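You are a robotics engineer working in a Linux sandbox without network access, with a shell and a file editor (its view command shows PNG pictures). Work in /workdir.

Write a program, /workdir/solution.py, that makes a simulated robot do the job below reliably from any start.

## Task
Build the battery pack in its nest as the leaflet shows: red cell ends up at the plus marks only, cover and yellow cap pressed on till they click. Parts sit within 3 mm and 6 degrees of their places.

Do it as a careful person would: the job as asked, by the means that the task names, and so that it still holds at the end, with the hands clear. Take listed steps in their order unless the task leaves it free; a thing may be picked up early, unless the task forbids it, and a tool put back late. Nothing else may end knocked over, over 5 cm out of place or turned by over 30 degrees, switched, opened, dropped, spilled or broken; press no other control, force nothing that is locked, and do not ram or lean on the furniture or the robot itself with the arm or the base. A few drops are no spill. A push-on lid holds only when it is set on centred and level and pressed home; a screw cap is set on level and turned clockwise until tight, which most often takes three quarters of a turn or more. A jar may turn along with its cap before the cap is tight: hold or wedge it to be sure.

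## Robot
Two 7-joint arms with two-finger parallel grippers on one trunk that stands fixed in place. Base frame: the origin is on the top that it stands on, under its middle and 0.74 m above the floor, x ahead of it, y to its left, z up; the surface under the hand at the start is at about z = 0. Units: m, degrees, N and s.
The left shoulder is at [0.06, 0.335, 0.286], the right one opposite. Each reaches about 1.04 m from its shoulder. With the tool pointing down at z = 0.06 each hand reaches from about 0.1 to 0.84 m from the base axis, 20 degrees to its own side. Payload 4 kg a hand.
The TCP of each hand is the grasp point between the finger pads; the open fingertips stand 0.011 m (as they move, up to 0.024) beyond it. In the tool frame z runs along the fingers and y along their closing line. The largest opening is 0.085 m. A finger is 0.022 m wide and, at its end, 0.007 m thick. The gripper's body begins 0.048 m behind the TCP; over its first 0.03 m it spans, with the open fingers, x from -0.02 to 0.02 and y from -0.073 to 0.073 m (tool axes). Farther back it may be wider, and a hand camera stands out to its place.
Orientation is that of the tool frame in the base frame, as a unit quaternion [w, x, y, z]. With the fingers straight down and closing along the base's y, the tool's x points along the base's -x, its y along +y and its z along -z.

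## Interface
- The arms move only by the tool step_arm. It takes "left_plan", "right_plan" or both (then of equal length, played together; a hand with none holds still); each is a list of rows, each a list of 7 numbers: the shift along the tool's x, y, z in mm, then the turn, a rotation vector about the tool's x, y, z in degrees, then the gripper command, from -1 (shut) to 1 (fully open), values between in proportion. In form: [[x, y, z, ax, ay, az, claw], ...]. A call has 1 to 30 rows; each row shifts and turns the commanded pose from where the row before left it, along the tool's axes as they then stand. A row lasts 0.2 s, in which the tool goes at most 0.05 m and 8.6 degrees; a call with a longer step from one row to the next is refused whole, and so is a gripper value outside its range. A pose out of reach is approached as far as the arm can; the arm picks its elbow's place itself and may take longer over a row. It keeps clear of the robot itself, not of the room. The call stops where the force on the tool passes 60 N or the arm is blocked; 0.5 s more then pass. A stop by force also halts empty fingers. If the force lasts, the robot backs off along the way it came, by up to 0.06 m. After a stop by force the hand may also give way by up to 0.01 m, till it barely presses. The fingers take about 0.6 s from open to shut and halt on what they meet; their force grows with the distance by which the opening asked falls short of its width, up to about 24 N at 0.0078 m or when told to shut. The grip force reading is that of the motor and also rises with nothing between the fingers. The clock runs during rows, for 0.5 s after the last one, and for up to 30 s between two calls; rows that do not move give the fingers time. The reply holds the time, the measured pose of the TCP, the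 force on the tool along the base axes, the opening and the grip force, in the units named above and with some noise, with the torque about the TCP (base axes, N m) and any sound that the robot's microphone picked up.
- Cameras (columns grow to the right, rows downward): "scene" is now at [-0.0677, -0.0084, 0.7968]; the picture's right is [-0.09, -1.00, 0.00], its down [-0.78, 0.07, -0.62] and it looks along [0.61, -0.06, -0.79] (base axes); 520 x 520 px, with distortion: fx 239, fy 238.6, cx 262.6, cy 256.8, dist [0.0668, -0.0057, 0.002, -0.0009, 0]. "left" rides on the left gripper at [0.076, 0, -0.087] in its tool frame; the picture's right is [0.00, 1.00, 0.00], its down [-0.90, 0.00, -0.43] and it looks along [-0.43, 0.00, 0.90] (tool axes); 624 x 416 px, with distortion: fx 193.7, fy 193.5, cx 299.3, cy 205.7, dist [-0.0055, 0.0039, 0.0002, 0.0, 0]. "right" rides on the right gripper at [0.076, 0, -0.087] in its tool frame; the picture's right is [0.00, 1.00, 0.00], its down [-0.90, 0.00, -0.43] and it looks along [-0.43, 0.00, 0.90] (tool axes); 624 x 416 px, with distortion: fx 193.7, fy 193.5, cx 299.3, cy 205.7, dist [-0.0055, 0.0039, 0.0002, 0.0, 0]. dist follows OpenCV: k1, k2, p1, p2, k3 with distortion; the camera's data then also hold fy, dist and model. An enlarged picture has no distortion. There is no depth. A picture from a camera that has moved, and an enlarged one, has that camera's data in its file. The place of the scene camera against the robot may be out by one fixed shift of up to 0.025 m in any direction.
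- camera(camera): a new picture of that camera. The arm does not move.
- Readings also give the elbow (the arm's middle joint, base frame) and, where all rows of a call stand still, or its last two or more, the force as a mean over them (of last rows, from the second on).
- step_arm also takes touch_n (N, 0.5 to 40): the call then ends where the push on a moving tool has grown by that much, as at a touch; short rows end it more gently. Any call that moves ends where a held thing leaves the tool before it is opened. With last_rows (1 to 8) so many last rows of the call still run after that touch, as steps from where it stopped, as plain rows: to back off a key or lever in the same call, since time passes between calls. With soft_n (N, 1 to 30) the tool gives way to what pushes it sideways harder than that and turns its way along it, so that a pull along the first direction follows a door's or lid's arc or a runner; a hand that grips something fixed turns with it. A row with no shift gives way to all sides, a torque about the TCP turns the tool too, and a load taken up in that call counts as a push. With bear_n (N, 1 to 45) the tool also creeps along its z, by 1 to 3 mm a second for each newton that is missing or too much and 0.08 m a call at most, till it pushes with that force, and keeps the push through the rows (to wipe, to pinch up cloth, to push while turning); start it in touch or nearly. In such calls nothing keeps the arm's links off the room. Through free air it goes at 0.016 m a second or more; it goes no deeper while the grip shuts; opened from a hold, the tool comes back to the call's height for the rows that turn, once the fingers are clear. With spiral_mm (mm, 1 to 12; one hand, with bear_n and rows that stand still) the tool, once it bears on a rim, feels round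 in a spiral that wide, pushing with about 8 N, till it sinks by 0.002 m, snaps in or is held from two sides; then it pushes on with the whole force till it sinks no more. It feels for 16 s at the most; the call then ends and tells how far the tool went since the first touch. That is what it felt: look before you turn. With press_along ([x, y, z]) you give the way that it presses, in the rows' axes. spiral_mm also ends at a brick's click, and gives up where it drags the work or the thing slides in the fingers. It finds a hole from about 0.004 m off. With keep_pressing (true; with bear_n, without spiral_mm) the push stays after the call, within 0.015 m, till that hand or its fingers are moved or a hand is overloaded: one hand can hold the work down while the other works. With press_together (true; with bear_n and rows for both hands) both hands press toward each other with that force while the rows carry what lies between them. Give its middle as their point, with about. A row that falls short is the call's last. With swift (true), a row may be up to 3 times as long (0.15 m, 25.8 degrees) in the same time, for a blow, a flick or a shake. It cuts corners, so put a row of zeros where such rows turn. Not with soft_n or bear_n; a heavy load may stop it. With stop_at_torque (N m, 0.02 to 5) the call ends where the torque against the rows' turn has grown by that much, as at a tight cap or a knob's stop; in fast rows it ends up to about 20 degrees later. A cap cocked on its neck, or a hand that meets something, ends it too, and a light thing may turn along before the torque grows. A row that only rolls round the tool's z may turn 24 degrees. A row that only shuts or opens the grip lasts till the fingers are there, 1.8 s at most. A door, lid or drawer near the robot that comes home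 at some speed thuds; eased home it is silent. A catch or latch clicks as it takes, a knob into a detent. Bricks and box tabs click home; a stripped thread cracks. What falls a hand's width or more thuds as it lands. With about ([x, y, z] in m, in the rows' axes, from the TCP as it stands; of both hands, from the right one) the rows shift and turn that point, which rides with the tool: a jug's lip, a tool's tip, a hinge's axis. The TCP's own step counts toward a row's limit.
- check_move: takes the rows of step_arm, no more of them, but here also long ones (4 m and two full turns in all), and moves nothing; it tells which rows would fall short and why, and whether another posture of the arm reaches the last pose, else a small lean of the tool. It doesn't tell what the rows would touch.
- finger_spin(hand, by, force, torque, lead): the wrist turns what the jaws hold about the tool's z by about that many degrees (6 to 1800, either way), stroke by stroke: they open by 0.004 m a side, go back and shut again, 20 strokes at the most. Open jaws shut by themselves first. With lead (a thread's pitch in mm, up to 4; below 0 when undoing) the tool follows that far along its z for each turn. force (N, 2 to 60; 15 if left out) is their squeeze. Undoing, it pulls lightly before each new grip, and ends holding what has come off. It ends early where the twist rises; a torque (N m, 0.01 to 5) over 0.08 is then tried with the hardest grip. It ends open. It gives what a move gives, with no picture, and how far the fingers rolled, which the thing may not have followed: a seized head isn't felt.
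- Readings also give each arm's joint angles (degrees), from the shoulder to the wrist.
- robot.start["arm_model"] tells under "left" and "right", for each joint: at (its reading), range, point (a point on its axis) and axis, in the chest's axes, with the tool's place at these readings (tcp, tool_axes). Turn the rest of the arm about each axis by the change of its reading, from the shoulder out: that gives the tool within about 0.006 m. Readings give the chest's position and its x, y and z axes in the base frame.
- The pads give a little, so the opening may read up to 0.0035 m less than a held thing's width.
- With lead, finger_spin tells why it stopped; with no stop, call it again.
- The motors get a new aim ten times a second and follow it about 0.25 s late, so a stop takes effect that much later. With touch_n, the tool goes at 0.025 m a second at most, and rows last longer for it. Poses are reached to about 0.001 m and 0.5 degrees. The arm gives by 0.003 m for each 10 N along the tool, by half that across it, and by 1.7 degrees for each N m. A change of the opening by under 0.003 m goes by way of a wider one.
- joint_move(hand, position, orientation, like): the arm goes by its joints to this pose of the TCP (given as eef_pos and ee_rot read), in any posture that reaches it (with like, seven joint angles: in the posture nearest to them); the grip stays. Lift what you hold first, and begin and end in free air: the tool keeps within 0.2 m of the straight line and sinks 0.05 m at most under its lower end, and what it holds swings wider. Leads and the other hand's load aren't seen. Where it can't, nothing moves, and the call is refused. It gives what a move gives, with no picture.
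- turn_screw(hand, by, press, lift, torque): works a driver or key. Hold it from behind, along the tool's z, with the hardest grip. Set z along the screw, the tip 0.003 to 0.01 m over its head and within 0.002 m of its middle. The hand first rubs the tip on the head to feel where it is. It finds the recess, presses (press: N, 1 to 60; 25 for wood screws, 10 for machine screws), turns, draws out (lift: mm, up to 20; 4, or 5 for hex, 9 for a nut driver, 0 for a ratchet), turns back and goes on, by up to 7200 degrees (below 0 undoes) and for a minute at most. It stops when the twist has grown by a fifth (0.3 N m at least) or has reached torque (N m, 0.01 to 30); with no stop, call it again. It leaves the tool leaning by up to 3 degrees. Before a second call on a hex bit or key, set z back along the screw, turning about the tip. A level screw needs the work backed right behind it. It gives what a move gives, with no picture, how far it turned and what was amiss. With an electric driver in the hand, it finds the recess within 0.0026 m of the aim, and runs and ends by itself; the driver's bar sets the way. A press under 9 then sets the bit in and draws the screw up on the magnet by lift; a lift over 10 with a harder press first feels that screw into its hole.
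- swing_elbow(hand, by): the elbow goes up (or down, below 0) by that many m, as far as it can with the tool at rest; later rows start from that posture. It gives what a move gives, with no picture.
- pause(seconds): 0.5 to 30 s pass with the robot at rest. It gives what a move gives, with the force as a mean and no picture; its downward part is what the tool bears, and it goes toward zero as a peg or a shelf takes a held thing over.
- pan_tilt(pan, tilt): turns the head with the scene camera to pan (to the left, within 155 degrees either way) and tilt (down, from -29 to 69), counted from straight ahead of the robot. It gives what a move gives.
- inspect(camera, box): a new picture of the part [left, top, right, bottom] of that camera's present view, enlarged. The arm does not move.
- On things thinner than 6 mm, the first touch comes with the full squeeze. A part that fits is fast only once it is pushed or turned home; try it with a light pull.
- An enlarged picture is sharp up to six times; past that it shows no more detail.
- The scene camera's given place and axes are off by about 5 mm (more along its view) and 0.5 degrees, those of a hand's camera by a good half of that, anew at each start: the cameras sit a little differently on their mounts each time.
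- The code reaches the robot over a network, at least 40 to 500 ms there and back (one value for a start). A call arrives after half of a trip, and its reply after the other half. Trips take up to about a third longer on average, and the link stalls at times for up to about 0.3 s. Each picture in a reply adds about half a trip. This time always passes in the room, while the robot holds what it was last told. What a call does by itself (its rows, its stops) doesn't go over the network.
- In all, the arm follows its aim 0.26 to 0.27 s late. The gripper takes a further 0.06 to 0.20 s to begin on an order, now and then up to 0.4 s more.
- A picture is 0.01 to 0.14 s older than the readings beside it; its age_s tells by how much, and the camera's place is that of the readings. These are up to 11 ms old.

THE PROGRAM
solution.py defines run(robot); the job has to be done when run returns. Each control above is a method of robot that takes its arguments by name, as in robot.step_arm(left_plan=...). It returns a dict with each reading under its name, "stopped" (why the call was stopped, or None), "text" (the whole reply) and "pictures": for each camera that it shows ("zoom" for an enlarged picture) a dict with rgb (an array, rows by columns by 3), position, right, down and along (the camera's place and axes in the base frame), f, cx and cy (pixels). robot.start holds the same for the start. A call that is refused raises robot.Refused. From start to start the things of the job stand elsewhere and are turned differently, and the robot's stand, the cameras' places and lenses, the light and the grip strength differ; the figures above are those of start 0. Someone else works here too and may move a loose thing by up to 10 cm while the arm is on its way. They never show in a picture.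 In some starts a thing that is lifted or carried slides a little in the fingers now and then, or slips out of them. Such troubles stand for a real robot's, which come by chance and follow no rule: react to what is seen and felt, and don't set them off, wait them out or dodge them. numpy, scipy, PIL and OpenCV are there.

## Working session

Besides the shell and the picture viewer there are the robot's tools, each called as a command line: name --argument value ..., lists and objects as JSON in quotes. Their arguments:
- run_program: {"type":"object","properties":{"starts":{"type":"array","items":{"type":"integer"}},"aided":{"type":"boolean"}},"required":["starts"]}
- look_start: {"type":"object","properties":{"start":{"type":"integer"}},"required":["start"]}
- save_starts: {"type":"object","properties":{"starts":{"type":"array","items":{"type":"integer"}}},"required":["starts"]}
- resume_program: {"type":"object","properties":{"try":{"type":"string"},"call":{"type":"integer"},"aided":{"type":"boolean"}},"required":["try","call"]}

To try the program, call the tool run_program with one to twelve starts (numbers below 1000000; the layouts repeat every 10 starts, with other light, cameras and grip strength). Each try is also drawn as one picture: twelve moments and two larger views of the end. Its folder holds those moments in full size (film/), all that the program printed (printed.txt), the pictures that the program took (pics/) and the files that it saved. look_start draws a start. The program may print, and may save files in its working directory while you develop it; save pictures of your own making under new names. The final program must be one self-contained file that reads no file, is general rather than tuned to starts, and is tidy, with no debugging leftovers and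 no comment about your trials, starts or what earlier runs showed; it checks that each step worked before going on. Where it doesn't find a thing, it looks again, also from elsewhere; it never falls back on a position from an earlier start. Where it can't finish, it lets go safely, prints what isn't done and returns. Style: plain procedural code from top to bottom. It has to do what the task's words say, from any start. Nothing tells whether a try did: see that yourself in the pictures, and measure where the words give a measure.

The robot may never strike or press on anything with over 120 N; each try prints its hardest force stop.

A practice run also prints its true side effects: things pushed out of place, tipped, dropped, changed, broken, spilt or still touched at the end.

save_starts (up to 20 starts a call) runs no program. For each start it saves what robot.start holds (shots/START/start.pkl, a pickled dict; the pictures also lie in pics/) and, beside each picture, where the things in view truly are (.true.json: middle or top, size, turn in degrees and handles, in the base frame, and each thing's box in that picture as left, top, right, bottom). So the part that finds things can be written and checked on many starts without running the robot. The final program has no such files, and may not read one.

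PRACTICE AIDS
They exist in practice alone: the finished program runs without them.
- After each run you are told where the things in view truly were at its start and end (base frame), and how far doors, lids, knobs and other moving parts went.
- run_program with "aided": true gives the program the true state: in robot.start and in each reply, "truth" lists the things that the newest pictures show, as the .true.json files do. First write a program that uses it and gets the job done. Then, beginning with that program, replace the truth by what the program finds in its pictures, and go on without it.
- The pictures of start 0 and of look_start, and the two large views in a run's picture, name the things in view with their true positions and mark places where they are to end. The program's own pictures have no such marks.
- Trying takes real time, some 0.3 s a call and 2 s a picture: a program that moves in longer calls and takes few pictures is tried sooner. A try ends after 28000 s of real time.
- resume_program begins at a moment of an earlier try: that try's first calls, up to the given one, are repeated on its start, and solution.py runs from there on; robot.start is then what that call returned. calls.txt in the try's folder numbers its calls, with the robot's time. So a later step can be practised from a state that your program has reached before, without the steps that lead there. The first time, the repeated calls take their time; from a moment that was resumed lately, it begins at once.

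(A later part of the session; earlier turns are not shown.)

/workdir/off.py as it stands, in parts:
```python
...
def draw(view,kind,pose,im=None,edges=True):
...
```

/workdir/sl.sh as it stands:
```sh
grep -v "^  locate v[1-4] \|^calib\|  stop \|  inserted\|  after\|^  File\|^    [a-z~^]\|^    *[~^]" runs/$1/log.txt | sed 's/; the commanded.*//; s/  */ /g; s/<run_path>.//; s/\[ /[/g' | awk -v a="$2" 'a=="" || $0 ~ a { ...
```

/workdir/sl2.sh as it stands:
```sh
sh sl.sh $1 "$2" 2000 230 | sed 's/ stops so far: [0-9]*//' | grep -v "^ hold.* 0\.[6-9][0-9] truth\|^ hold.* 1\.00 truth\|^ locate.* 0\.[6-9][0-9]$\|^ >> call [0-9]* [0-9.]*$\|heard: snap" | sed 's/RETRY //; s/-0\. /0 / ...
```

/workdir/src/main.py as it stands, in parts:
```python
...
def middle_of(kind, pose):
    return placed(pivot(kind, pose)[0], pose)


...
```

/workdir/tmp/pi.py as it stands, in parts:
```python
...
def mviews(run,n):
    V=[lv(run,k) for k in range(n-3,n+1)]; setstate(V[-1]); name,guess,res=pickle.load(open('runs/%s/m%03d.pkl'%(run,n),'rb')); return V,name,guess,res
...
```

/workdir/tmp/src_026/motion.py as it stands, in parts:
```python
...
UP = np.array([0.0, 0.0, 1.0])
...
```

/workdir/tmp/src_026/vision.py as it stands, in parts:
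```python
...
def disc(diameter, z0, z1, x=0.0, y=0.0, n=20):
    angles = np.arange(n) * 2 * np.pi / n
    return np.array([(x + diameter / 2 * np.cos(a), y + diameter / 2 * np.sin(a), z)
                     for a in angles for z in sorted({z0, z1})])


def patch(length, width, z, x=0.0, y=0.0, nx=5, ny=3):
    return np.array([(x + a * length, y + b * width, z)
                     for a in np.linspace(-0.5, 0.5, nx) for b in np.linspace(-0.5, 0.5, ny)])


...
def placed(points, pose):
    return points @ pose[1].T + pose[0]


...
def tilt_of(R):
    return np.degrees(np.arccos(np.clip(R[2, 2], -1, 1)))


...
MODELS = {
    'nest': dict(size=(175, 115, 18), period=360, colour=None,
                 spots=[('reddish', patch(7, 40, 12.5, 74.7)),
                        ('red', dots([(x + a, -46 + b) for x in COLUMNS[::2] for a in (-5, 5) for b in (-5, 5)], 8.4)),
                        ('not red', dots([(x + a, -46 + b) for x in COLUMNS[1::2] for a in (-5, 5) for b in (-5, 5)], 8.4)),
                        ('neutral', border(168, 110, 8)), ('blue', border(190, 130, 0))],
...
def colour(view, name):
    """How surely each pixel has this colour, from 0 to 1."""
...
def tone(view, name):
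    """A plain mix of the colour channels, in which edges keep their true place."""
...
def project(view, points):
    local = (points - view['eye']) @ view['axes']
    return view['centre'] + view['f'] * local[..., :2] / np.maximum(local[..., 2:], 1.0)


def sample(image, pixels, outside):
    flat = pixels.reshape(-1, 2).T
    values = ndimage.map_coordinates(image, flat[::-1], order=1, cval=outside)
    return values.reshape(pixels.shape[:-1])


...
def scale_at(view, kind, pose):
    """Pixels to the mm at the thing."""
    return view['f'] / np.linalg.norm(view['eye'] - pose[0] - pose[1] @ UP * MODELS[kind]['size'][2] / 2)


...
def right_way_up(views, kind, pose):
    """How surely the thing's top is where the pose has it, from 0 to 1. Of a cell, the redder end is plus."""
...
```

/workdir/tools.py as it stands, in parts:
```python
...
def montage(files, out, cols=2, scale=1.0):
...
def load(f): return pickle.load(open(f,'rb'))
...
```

```bash
cd /workdir; cat fd3.py | head -60; sh sl.sh 026_start5 "TOPPLE spring" 26 200 | tail -20; sh sl2.sh 026_start0 "TOPPLE spring" 40
```

```text
exec(open('off.py').read())
import os
RUNS=[r for r in sorted(os.listdir('runs')) if r[:3]>='018']
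def data(kind,which=('hover','ref','hold'),limit=8):
    out=[]
    for run in RUNS:
        hs=[h for h in holds(run) if h['kind']==kind][:1]
        for h in hs:
            a,held=nominal(run,h)
            if 'hover' in which: out.append((lv(run,h['ref']-1),h['pose']))
            if 'ref' in which: out.append((a,joined(a['tool'],held)))
            if 'hold' in which and h['views']:
                b=lv(run,h['views'][0]); out.append((b,joined(b['tool'],held)))
    return out
def dims(kind,f,par,D,spans=(1.5,1,.7),lim=(4,4,0,0,0,3)):
    keys=list(par); x=np.array([par[k] for k in keys],float); D=list(D)
    def setm(x): MODELS[kind]['edges']=f(**dict(zip(keys,x)))
    for span in spans:
        setm(x); base=MODELS[kind]['edges']
        D=[(v,fit([v],kind,sweep([v],kind,p,lim) if span==spans[0] else p,lim)[0]) for v,p in D]
        # per piece edges, with marks as barycentric combos
        E=[]
        for v,p in D:
            e=edges_near(v,kind,p,span); n=len(e); 
            idx=[];W=[]
            for m in e[:,:3]:
                best=None
                for i,(nm,P) in enumerate(base):
                    if nm is None: continue
                    A=P[:,None];B=P[None]; d=B-A; L=(d*d).sum(-1)+1e-9; t=(((m-A)*d).sum(-1)/L).clip(0,1); r=np.linalg.norm(A+t[...,None]*d-m,axis=-1)
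                    a,b=np.unravel_index(r.argmin(),r.shape)
                    if best is None or r[a,b]<best[0]-1e-6: best=(r[a,b],i,a,b,t[a,b])
                idx.append(best[1:])
            E.append((e,np.array(idx)))
        off=np.cumsum([0]+[len(P) for _,P in base])
        def res(z,split=False):
            P=np.vstack([P for _,P in f(**dict(zip(keys,z[:len(keys)])))]); out=[]
            for k,((v,p),(e,ix)) in enumerate(zip(D,E)):
                i=off[ix[:,0].astype(int)]; m=P[i+ix[:,1].astype(int)]*(1-ix[:,3:])+P[i+ix[:,2].astype(int)]*ix[:,3:]
                c=z[len(keys)+3*k:][:3]
                out.append(misfit(v,shifted(p,[c[0],c[1],0,0,0,c[2]]),np.c_[m,e[:,3:]])*(1 if split else e[:,7]>0))
            return out if split else np.concatenate(out+[0.1*(z[:len(keys)]-x),0.05*z[len(keys):]])
        z=least_squares(res,np.r_[x,np.zeros(3*len(D))],loss='cauchy',f_scale=0.2,max_nfev=12).x; x=z[:len(keys)]
    print(kind,dict(zip(keys,x.round(2).tolist())))
    r=np.concatenate(res(z,True)); ix=np.concatenate([i[:,0] for e,i in E]); ok=np.concatenate([e[:,7]>0 for e,i in E])
    print('  ',[(base[int(i)][0],int((ix==i).sum()/len(D)),round(float((ok&(abs(r)<.4))[ix==i].mean()),2)) for i in np.unique(ix)])
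    setm(x); return D
spring call 42 t 102.9
 locate v16 spring [539.3 117. -0.9][0. 0. 0.] 0.00
 hunt v17 spring [550.7 24.1 14.3][-179.3 20.7 84. ] 0.82
 RETRY measure v21 spring [550.7 24.1 14.3][-179.3 20.7 84. ] -> [550.2 20.3 11.7][-180. -2.6 91.9] tilt 177 share 0.76 truth pack cell [-42.2 -136.6 33.3] tilt 180 yaw 90.0
 picked left psi 123 grip [17.7 -0.1 -13.7] held [0.9 -0.1 24.1] w 10.5 f 39.7 lean 58 rest 90
 >> call 70 169.1 stopped in row 5 (left hand): the held thing left the tool
 RETRY Trouble: stopped in row 5 (left hand): the held thing left the tool
 RETRY go_home left [-32. 41. -65. 120. 14. -7. 31.]
 hunt v28 spring [528. -64.6 0.2][8.7 -7.9 -133.3] 0.48
 hunt v32 spring [441.9 -316.7 0.8][14.3 -6.3 -150.4] 0.45
 RETRY measure v36 spring [441.9 -316.7 0.8][14.3 -6.3 -150.4] -> [444.7 -314.2 6.2][-180. -16.9 -130.7] tilt 163 share 0.90 truth pack cell [18.4 31.6 38.5] tilt 0 yaw 90.0
 RETRY go_home right [-84. 44. -88. 115. 13. 45. 57.]
 hunt v39 spring [443.4 -317.1 11.8][-173.6 10.7 26.5] 0.45
 hunt v43 spring [513.3 206.4 14.3][-151.5 14.4 157.2] 0.43
 RETRY measure v47 spring [513.3 206.4 14.3][-151.5 14.4 157.2] -> [512.8 200.4 12.1][180. -7.8 81.6] tilt 172 share 0.38 truth narrow bus plate [45.1 41.8 5.8] tilt 0 yaw 97.0
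 RETRY Trouble: the spring does not stay in view call 130
 RETRY go_home left [-40. 33. -38. 101. -33. 57. 110.]
 RETRY measure v57 spring [513.1 201. 12.2][179.5 -8.4 97.9] -> [511.2 206.9 7.2][-180. -86.4 -82.4] tilt 94 share 0.38 truth narrow bus plate [46. 42. 5.1] tilt 0 yaw 97.0
 RETRY Trouble: the fingers met something beside the spring call 150
 RETRY go_home right [-4. 64. -70. 78. 9. 35. 63.]
TOPPLE spring
 picked left psi 180 grip [4 0 28] held [-4.5 0 27.8] w 10.9 f 23.6 lean 0 
 INJECT topple spring [0 0 -31][0 88 -0]
spring call 176 t 437.7
 locate v53 spring [525.8 -39.4 -0.9][0 0 0] 0.00
 hunt v54 spring [467.7 50.1 6 ][-8.8 -82.8 -102.7] 0.54
 measure v58 spring [467.7 50.1 6 ][-8.8 -82.8 -102.7] -> [469.3 48.3 6.3][0 -86.3 -94.2] tilt 86 share 0.39 truth narrow bus plate [54.3 31.8 5.3] tilt 0 yaw 90.0
 Trouble: the fingers did not close on the spring call 198
 go_home left [-14 28 -30 102 -35 52 104]
 go_home left [-7 26 -19 102 -41 55 -72]
 measure v65 spring [472.5 48.4 6.4][16.5 -86.5 -107.2] -> [471.3 48.1 6.1][0 -86.4 -93.3] tilt 86 share 0.39 truth narrow bus plate [53.3 32 5.5] tilt 0 yaw 90.0
 go_home left [9 24 2 104 -51 60 -66]
 go_home left [-42 47 -74 112 -5 27 79]
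 Trouble: the spring does not stay in view call 232
 go_home left [-7 24 -20 104 -43 52 -73]
 go_home right [56 62 15 22 8 118 46]
 measure v77 spring [472.3 46.9 6.1][-11.5 -86.4 -78.5] -> [472.1 59.5 7.3][-180 -89.3 -92.9] tilt 91 share 0.39 truth narrow bus plate [53.2 32.5 4.8] tilt 0 yaw 90.0
 Trouble: the fingers met something beside the spring call 258
 go_home right [-19 42 -62 102 -5 29 63]
 measure v84 spring [472.6 58.3 7.4][168 -89.3 -78.4] -> [471.8 59.7 6.4][-180 -86.3 -92.8] tilt 94 share 0.34 truth narrow bus plate [53.5 32.2 6 ] tilt 0 yaw 90.0
 go_home right [4 28 -29 98 -31 40 -100]
 Trouble: the fingers met something beside the spring call 283
 go_home right [-28 61 -78 103 10 27 61]
 measure v91 spring [472.1 58.1 6.4][148.7 -85.8 -63.2] -> [469.3 55.1 6.5][-164.6 -85.8 -109.8] tilt 92 share 0.50 truth narrow bus plate [55.9 34.4 5.8] tilt 0 yaw 90.0
 >> call 298 788.7 the left upper arm leant on something, up to 31 N
 >> call 300 793.1 the left upper arm leant on something, up to 31 N
 go_home left [76 68 78 51 -18 109 -102]
 hunt v93 spring [573.8 -59.8 4.1][41.6 -9.2 -119.5] 0.55
 measure v97 spring [573.8 -59.8 4.1][41.6 -9.2 -119.5] -> [575.1 -62.7 7 ][0 -89.1 -44 ] tilt 89 share 0.47 truth narrow bus plate [-45.8 144.5 4.9] tilt 0 yaw 90.0
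 picked left psi 135 grip [17.1 0 24.6] held [0 0 30.1] w 10.8 f 23.7 lean 54 rest 0
 hold v100 [0 0 0] [0 0 -0] 0.44 truth-est [-26.7 126.5 -22.8] tilt 0
 set_down [552 -40 -0.9][0 0 45] got [-0.2 0.2 3.7]
 measure v105 spring [554.4 -39.1 0 ][0 0 0] -> [554.4 -39 0.5][0 0 1.1] tilt 0 share 0.91 truth narrow bus plate [-29.4 125 5.5] tilt 0 yaw 90.0
 picked left psi 135 grip [4 0 28] held [3.8 0 27.2] w 10.8 f 23.8 lean 0 
TOPPLE OK spring
END 354 935.6 real 862
```

```bash
cd /workdir; cat off.py | head -70; cat > tmp/a.py <<'E'
exec(open('tmp/pi.py').read())
ims=[]
for run,n in (('026_start5',21),('026_start5',36),('026_start5',47),('026_start0',58),('026_start0',97)):
    V,name,g,r=mviews(run,n)
    for v in V: ims.append(draw(v,'spring',r[0]))
print(len(ims))
E
grep -n "def draw" -A14 off.py | head -5
```

```text
import sys,time
from tools import montage,load,glob,C0,Image
exec(open('src/motion.py').read()+open('src/vision.py').read())
np.set_printoptions(precision=2,suppress=True,linewidth=200)
CAM=np.load('tmp/cam.npy')
def mkview(f,hand=None,cal=True):
    p=load(f); hand=hand or p['hand']; t,R=p['tcp']
    if abs(t).max()<5: t=t*1000
    C=np.stack([p['right'],p['down'],p['along']],1); m=(CAM[:6] if hand=='left' else CAM[6:])*cal
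    eye=t+C@C0.T@(np.array([76.4,0,-86.6])+m[:3]); C=C@Rotation.from_rotvec(m[3:],degrees=True).as_matrix()
    w=p.get('w',85)
    return mark_fingers(dict(rgb=p['rgb'],image=balanced(p['rgb'],hand),colours={},eye=eye,axes=C,f=p['f'],centre=np.array([p['cx'],p['cy']]),tool=(t,R)),w)
def draw(view,kind,pose,im=None,edges=True):
    im=np.ascontiguousarray(view['rgb'].copy()) if im is None else im
    if pose is None: return im
    if edges:
        e=edges_near(view,kind,pose,1.0); m=misfit(view,pose,e)
        for q,c,d in zip(project(view,placed(e[:,:3],pose)),e[:,7],m):
            cv2.circle(im,tuple((q*16).astype(int)),20,(0,255,255) if c and abs(d)<0.5 else (255,0,255),-1,cv2.LINE_AA,4)
    else:
        for n,P in MODELS[kind]['edges']: cv2.polylines(im,[(cv2.convexHull(project(view,placed(P,pose)).astype(np.float32))*16).astype(np.int32)],True,(255,0,255),1,cv2.LINE_AA,4)
    return im
def ps(pose): return 'none' if pose is None else '%s %s'%(pose[0].round(1),Rotation.from_matrix(pose[1]).as_euler('xyz',degrees=True).round(1))
exec(open('src/main.py').read())
def lv(run,n):
    d=load(glob.glob('runs/%03d_*'%run)[0]+'/v%03d.pkl'%n if isinstance(run,int) else glob.glob('runs/'+run+'*')[0]+'/v%03d.pkl'%n)
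    d['rgb']=cv2.imdecode(d['jpg'],1)[...,::-1].copy(); gains[d['hand']]=d['gain']; d['image']=balanced(d['rgb'],d['hand']); d['colours']={}
    lens.update(d['lens']); pack.update(d['pack']); bench.clear(); bench.update(d.get('bench',{})); return mark_fingers(d,d['w'])
def vm(run,ns,cols=3,scale=0.8):
    ims=[]
    for n in ns:
        im=lv(run,n)['rgb']; cv2.putText(im,str(n),(5,25),0,0.8,(255,255,0),2); ims.append(im)
    montage(ims,'tmp/m.png',cols,scale)
import re
NAMES={'pack shell':'shell','pack cell':'cell','cell frame':'frame','narrow bus plate':'narrow plate','wide bus plate':'wide plate','protection board':'board'}
def things(v):
    T=v['truth']
    return (T['things'] if isinstance(T,dict) else T) or []
def holds(run):
    out=[]
    for l in open('runs/%s/log.txt'%run):
        m=re.match(r'  locate v(\d+) ([a-z ]+) \[(.*?)\]\[(.*?)\]',l)
        if m: last=(int(m[1]),m[2],level(*np.array(m[3].split(),float),float(m[4].split()[2])))
        m=re.match(r'  picked .* grip \[(.*?)\] held \[(.*?)\]',l)
        if m:
            ref=run<'019' or not last[1].endswith(('cell','plate'))
            out.append(dict(kind=last[1],hover=last[0],ref=last[0]+ref,pose=last[2],held=np.array(m[2].split(),float),views=[]))
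        m=re.match(r'  hold v(\d+)',l)
        if m and out: out[-1]['views'].append(int(m[1]))
    return out
def nominal(run,h):
    a=lv(run,h['ref']); R=a['tool'][1].T@h['pose'][1]
    if 'cell' in h['kind']: R=turn('z',90)@DOWN
    elif h['kind']=='spring': R=DOWN
    else:
        c=[turn('y',-l)@upright(y).T for y in (0,90,180,270) for l in (0,15,-15,30,-30)]
        R=min(c,key=lambda c:angle_between(c,R))
    return a,(h['held'],R)
13:def draw(view,kind,pose,im=None,edges=True):
14-    im=np.ascontiguousarray(view['rgb'].copy()) if im is None else im
15-    if pose is None: return im
16-    if edges:
17-        e=edges_near(view,kind,pose,1.0); m=misfit(view,pose,e)
```

```bash
cd /workdir; cat >> tmp/pi.py <<'E'
def crop(v,kind,pose,r=22,size=200,mark=True):
    c=project(v,middle_of(kind,pose)); s=scale_at(v,kind,pose)*r; k=size/(2*s)
    M=np.array([[k,0,size/2-k*c[0]],[0,k,size/2-k*c[1]]])
    im=cv2.warpAffine(v['rgb'],M,(size,size),flags=cv2.INTER_CUBIC)
    if mark:
        for n,P in MODELS[kind]['edges']:
            q=project(v,placed(P,pose))@M[:,:2].T+M[:,2]
            cv2.polylines(im,[(cv2.convexHull(q.astype(np.float32))*16).astype(np.int32)],True,(255,0,255),1,cv2.LINE_AA,4)
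    return im
E
cat > tmp/a.py <<'E'
exec(open('tmp/pi.py').read())
ims=[]
for run,n in (('026_start5',21),('026_start5',36),('026_start5',47),('026_start5',121),('026_start0',58),('026_start0',97)):
    V,name,g,r=mviews(run,n)
    for v in V: ims.append(crop(v,'spring',r[0],18,240))
montage(ims,'tmp/m.png',4,1)
E
python tmp/a.py
```

```text
(no output)
```

View /workdir/tmp/m.png

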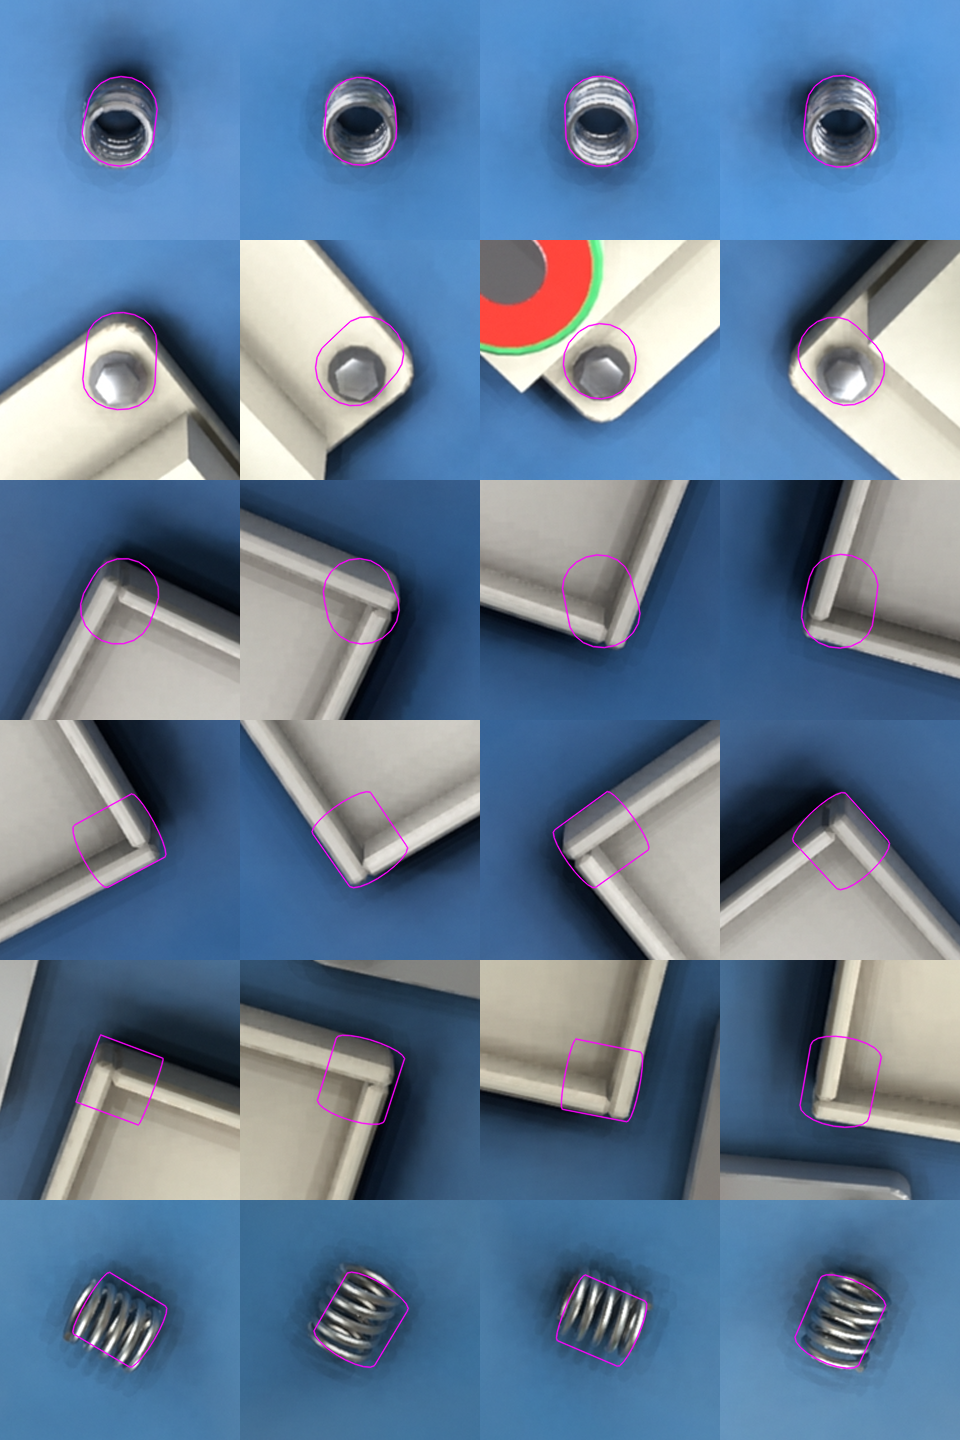

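```bash
cd /workdir; cat > tmp/a.py <<'E'
exec(open('tmp/pi.py').read())
ims=[]
for f in sorted(glob.glob('runs/*/m*.pkl')):
    name,g,r=pickle.load(open(f,'rb'))
    if name!='spring': continue
    run=f.split('/')[1]; n=int(f[-7:-4])
    try: V,name,g,r=mviews(run,n)
    except Exception as e: print(run,n,e); continue
    pose=r[0]; out=[]
    for v in V:
        s=scale_at(v,'spring',pose); sh=tone(v,'shade')
        fine=cv2.GaussianBlur(abs(sh-cv2.GaussianBlur(sh,(0,0),0.8*s)),(0,0),0.8*s)
        pts=project(v,middle_of('spring',pose))+disc(7,0,0,n=12)[:,:2]*s
        pts=np.vstack([pts,project(v,middle_of('spring',pose))+disc(3.5,0,0,n=6)[:,:2]*s])
        q=sample(fine,pts,0); out.append((np.median(q),np.percentile(q,20)))
    out=np.array(out)*100
    im=crop(V[1],'spring',pose,14,110); cv2.putText(im,str(len(ims)),(2,14),0,0.5,(255,255,0),1); 
    print(len(ims),run,n,'share %.2f tilt %.0f s %.1f'%(r[1],tilt_of(pose[1]),s),'med %.1f p20 %.1f'%tuple(out.mean(axis=0)),'coil %.2f'%right_way_up(V,'spring',pose)); ims.append(im)
montage(ims,'tmp/m.png',9,1)
E
timeout 500 python tmp/a.py
```

```text
0 022_start55 77 share 0.73 tilt 0 s 4.8 med 6.8 p20 5.0 coil 0.75
1 022_start56 137 share 0.38 tilt 44 s 4.9 med 13.2 p20 9.7 coil 0.90
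2 022_start56 146 share 0.37 tilt 0 s 4.9 med 13.5 p20 10.0 coil 0.50
3 026_start0 58 share 0.39 tilt 86 s 5.3 med 4.4 p20 2.8 coil 0.40
4 026_start0 65 share 0.39 tilt 86 s 5.3 med 4.4 p20 2.7 coil 0.41
5 026_start0 77 share 0.39 tilt 91 s 5.3 med 4.5 p20 2.8 coil 0.45
6 026_start0 84 share 0.34 tilt 94 s 5.3 med 4.4 p20 2.7 coil 0.43
7 026_start0 91 share 0.50 tilt 92 s 5.3 med 5.6 p20 4.0 coil 0.37
8 026_start0 97 share 0.47 tilt 89 s 5.2 med 14.0 p20 8.9 coil 0.94
9 026_start0 105 share 0.91 tilt 0 s 5.2 med 9.4 p20 6.7 coil 0.74
10 026_start2 21 share 0.75 tilt 176 s 5.1 med 6.8 p20 5.1 coil 0.72
11 026_start2 29 share 0.53 tilt 89 s 5.1 med 9.5 p20 6.9 coil 0.90
12 026_start5 21 share 0.76 tilt 177 s 5.2 med 7.5 p20 6.1 coil 0.69
13 026_start5 36 share 0.90 tilt 163 s 5.2 med 4.1 p20 2.6 coil 0.64
14 026_start5 47 share 0.38 tilt 172 s 5.2 med 3.8 p20 2.4 coil 0.46
15 026_start5 57 share 0.38 tilt 94 s 5.2 med 4.7 p20 3.0 coil 0.42
16 026_start5 63 share 0.36 tilt 172 s 5.2 med 3.9 p20 2.4 coil 0.43
17 026_start5 75 share 0.39 tilt 170 s 5.2 med 3.9 p20 2.5 coil 0.41
18 026_start5 84 share 0.40 tilt 91 s 5.3 med 4.4 p20 2.7 coil 0.41
19 026_start5 91 share 0.25 tilt 0 s 5.3 med 4.4 p20 2.2 coil 0.47
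20 026_start5 96 share 0.36 tilt 168 s 5.2 med 3.9 p20 2.5 coil 0.38
21 026_start5 104 share 0.34 tilt 0 s 5.2 med 4.0 p20 2.4 coil 0.49
22 026_start5 110 share 0.42 tilt 88 s 5.2 med 4.0 p20 2.2 coil 0.52
23 026_start5 121 share 0.44 tilt 89 s 5.3 med 4.0 p20 2.2 coil 0.42
24 026_start5 128 share 0.44 tilt 89 s 5.2 med 4.0 p20 2.3 coil 0.42
25 026_start9 21 share 0.66 tilt 89 s 5.3 med 12.1 p20 9.0 coil 0.89
```

View /workdir/tmp/m.png

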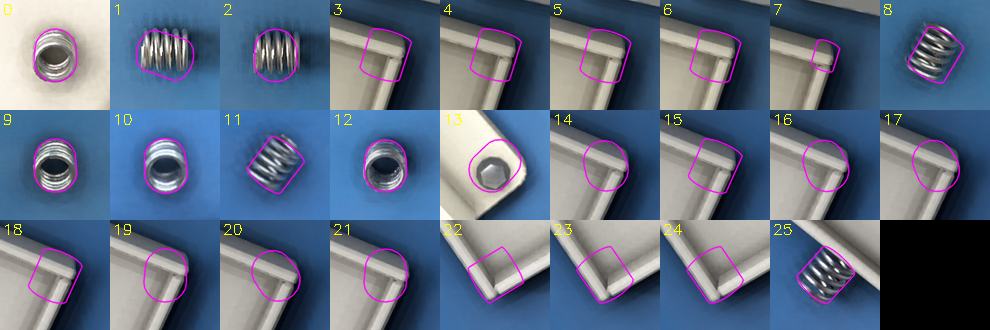

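```bash
cd /workdir; cat > tmp/a.py <<'E'
exec(open('tmp/pi.py').read())
k=0
for f in sorted(glob.glob('runs/*/m*.pkl')):
    name,g,r=pickle.load(open(f,'rb'))
    if name!='spring': continue
    run=f.split('/')[1]; n=int(f[-7:-4])
    V,name,g,r=mviews(run,n)
    pose=r[0]; out=[]
    for view in V:
        middle, end = project(view, placed(np.outer([6, 12], UP), pose)); s=scale_at(view, 'spring', pose)
        spots = middle + patch(7, 7, 0, nx=15, ny=15)[:, :2] * s
        slopes = np.array([sample(slope, spots, 0) for slope in np.gradient(tone(view, 'shade'))[::-1]])*s
        a=(end-middle)/np.linalg.norm(end-middle); b=a[::-1]*[1,-1]
        out.append([np.median(abs(a@slopes)),np.median(abs(b@slopes)),np.percentile(abs(a@slopes),30)])
    out=np.array(out); print(k,run,n,'share %.2f tilt %.0f'%(r[1],tilt_of(pose[1])),(out.mean(axis=0)*100).round(1),(out[:,0]*100).round(1)); k+=1
E
timeout 500 python tmp/a.py
```

```text
0 022_start55 77 share 0.73 tilt 0 [10.3  6.9  5. ] [14.7  8.8  8.1  9.7]
1 022_start56 137 share 0.38 tilt 44 [32.6  9.4 16.9] [28.9 25.  34.9 41.7]
2 022_start56 146 share 0.37 tilt 0 [19.3 22.  11.6] [31.7  7.9 27.8  9.9]
3 026_start0 58 share 0.39 tilt 86 [3.1 3.9 1.5] [2.1 3.7 3.6 2.8]
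4 026_start0 65 share 0.39 tilt 86 [3.  3.7 1.4] [2.4 3.5 3.5 2.7]
5 026_start0 77 share 0.39 tilt 91 [3.5 3.2 1.7] [2.7 3.9 3.7 3.5]
6 026_start0 84 share 0.34 tilt 94 [3.4 3.7 1.7] [2.8 4.6 3.3 3.1]
7 026_start0 91 share 0.50 tilt 92 [5.1 3.8 2.8] [4.9 7.1 4.7 3.7]
8 026_start0 97 share 0.47 tilt 89 [31.1  7.4 16.3] [28.5 27.4 37.5 30.9]
9 026_start0 105 share 0.91 tilt 0 [15.3  8.7  7.8] [13.5 17.  12.  18.6]
10 026_start2 21 share 0.75 tilt 176 [11.3  7.4  5.9] [10.7 13.4  8.8 12.3]
11 026_start2 29 share 0.53 tilt 89 [23.7  7.1 14.1] [24.3 26.2 26.8 17.4]
12 026_start5 21 share 0.76 tilt 177 [12.9  8.1  6.5] [15.7 10.7 13.8 11.3]
13 026_start5 36 share 0.90 tilt 163 [6.6 4.2 3.5] [7.7 3.1 5.7 9.8]
14 026_start5 47 share 0.38 tilt 172 [4.8 4.3 2.4] [3.2 4.8 5.1 6. ]
15 026_start5 57 share 0.38 tilt 94 [3.8 3.6 1.6] [3.2 4.7 3.6 3.8]
16 026_start5 63 share 0.36 tilt 172 [4.4 4.5 2.4] [4.3 4.4 5.1 3.7]
17 026_start5 75 share 0.39 tilt 170 [4.1 4.3 2.3] [4.  4.2 5.2 2.9]
18 026_start5 84 share 0.40 tilt 91 [3.3 3.4 1.6] [2.8 3.3 3.4 3.8]
19 026_start5 91 share 0.25 tilt 0 [5.8 4.  3. ] [5.2 4.3 5.3 8.6]
20 026_start5 96 share 0.36 tilt 168 [4.2 4.4 2.3] [3.8 3.3 5.  4.7]
21 026_start5 104 share 0.34 tilt 0 [5.5 4.4 2.9] [5.5 5.2 4.9 6.4]
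22 026_start5 110 share 0.42 tilt 88 [3.1 3.1 1.4] [2.9 3.6 3.  2.9]
23 026_start5 121 share 0.44 tilt 89 [2.3 5.1 1. ] [2.5 3.1 1.7 1.7]
24 026_start5 128 share 0.44 tilt 89 [2.2 4.8 1. ] [2.8 2.7 1.6 1.8]
25 026_start9 21 share 0.66 tilt 89 [28.9  8.8 15.9] [29.4 31.1 30.7 24.2]
```

```bash
cd /workdir; cat > tmp/a.py <<'E'
exec(open('tmp/pi.py').read())
ims=[]
for n in (29,30,31,32):
    v=lv('026_start5',n); c=colour(v,'steel'); im=v['rgb'].copy(); ims+= [im,(np.dstack([c]*3)*255).astype(np.uint8)]
print(im.shape)
montage(ims,'tmp/m.png',2,0.8)
E
timeout 500 python tmp/a.py; grep -n "call 70\|call 69" -B1 -A1 runs/026_start5/calls.txt | cut -c1-300 | head; tail -30 runs/026_start5/printed.txt | cut -c1-200
```

```text
(414, 624, 3)
spring: stopped in row 5 (left hand): the held thing left the tool; the commanded pose is now the measured one
spring: the spring does not stay in view
spring: the fingers met something beside the spring
spring: the spring does not stay in view
spring: the fingers met something beside the spring
spring: the fingers met something beside the spring
spring: the fingers met something beside the spring
spring: the spring does not stay in view
spring: the fingers met something beside the spring
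spring: the fingers met something beside the spring
```

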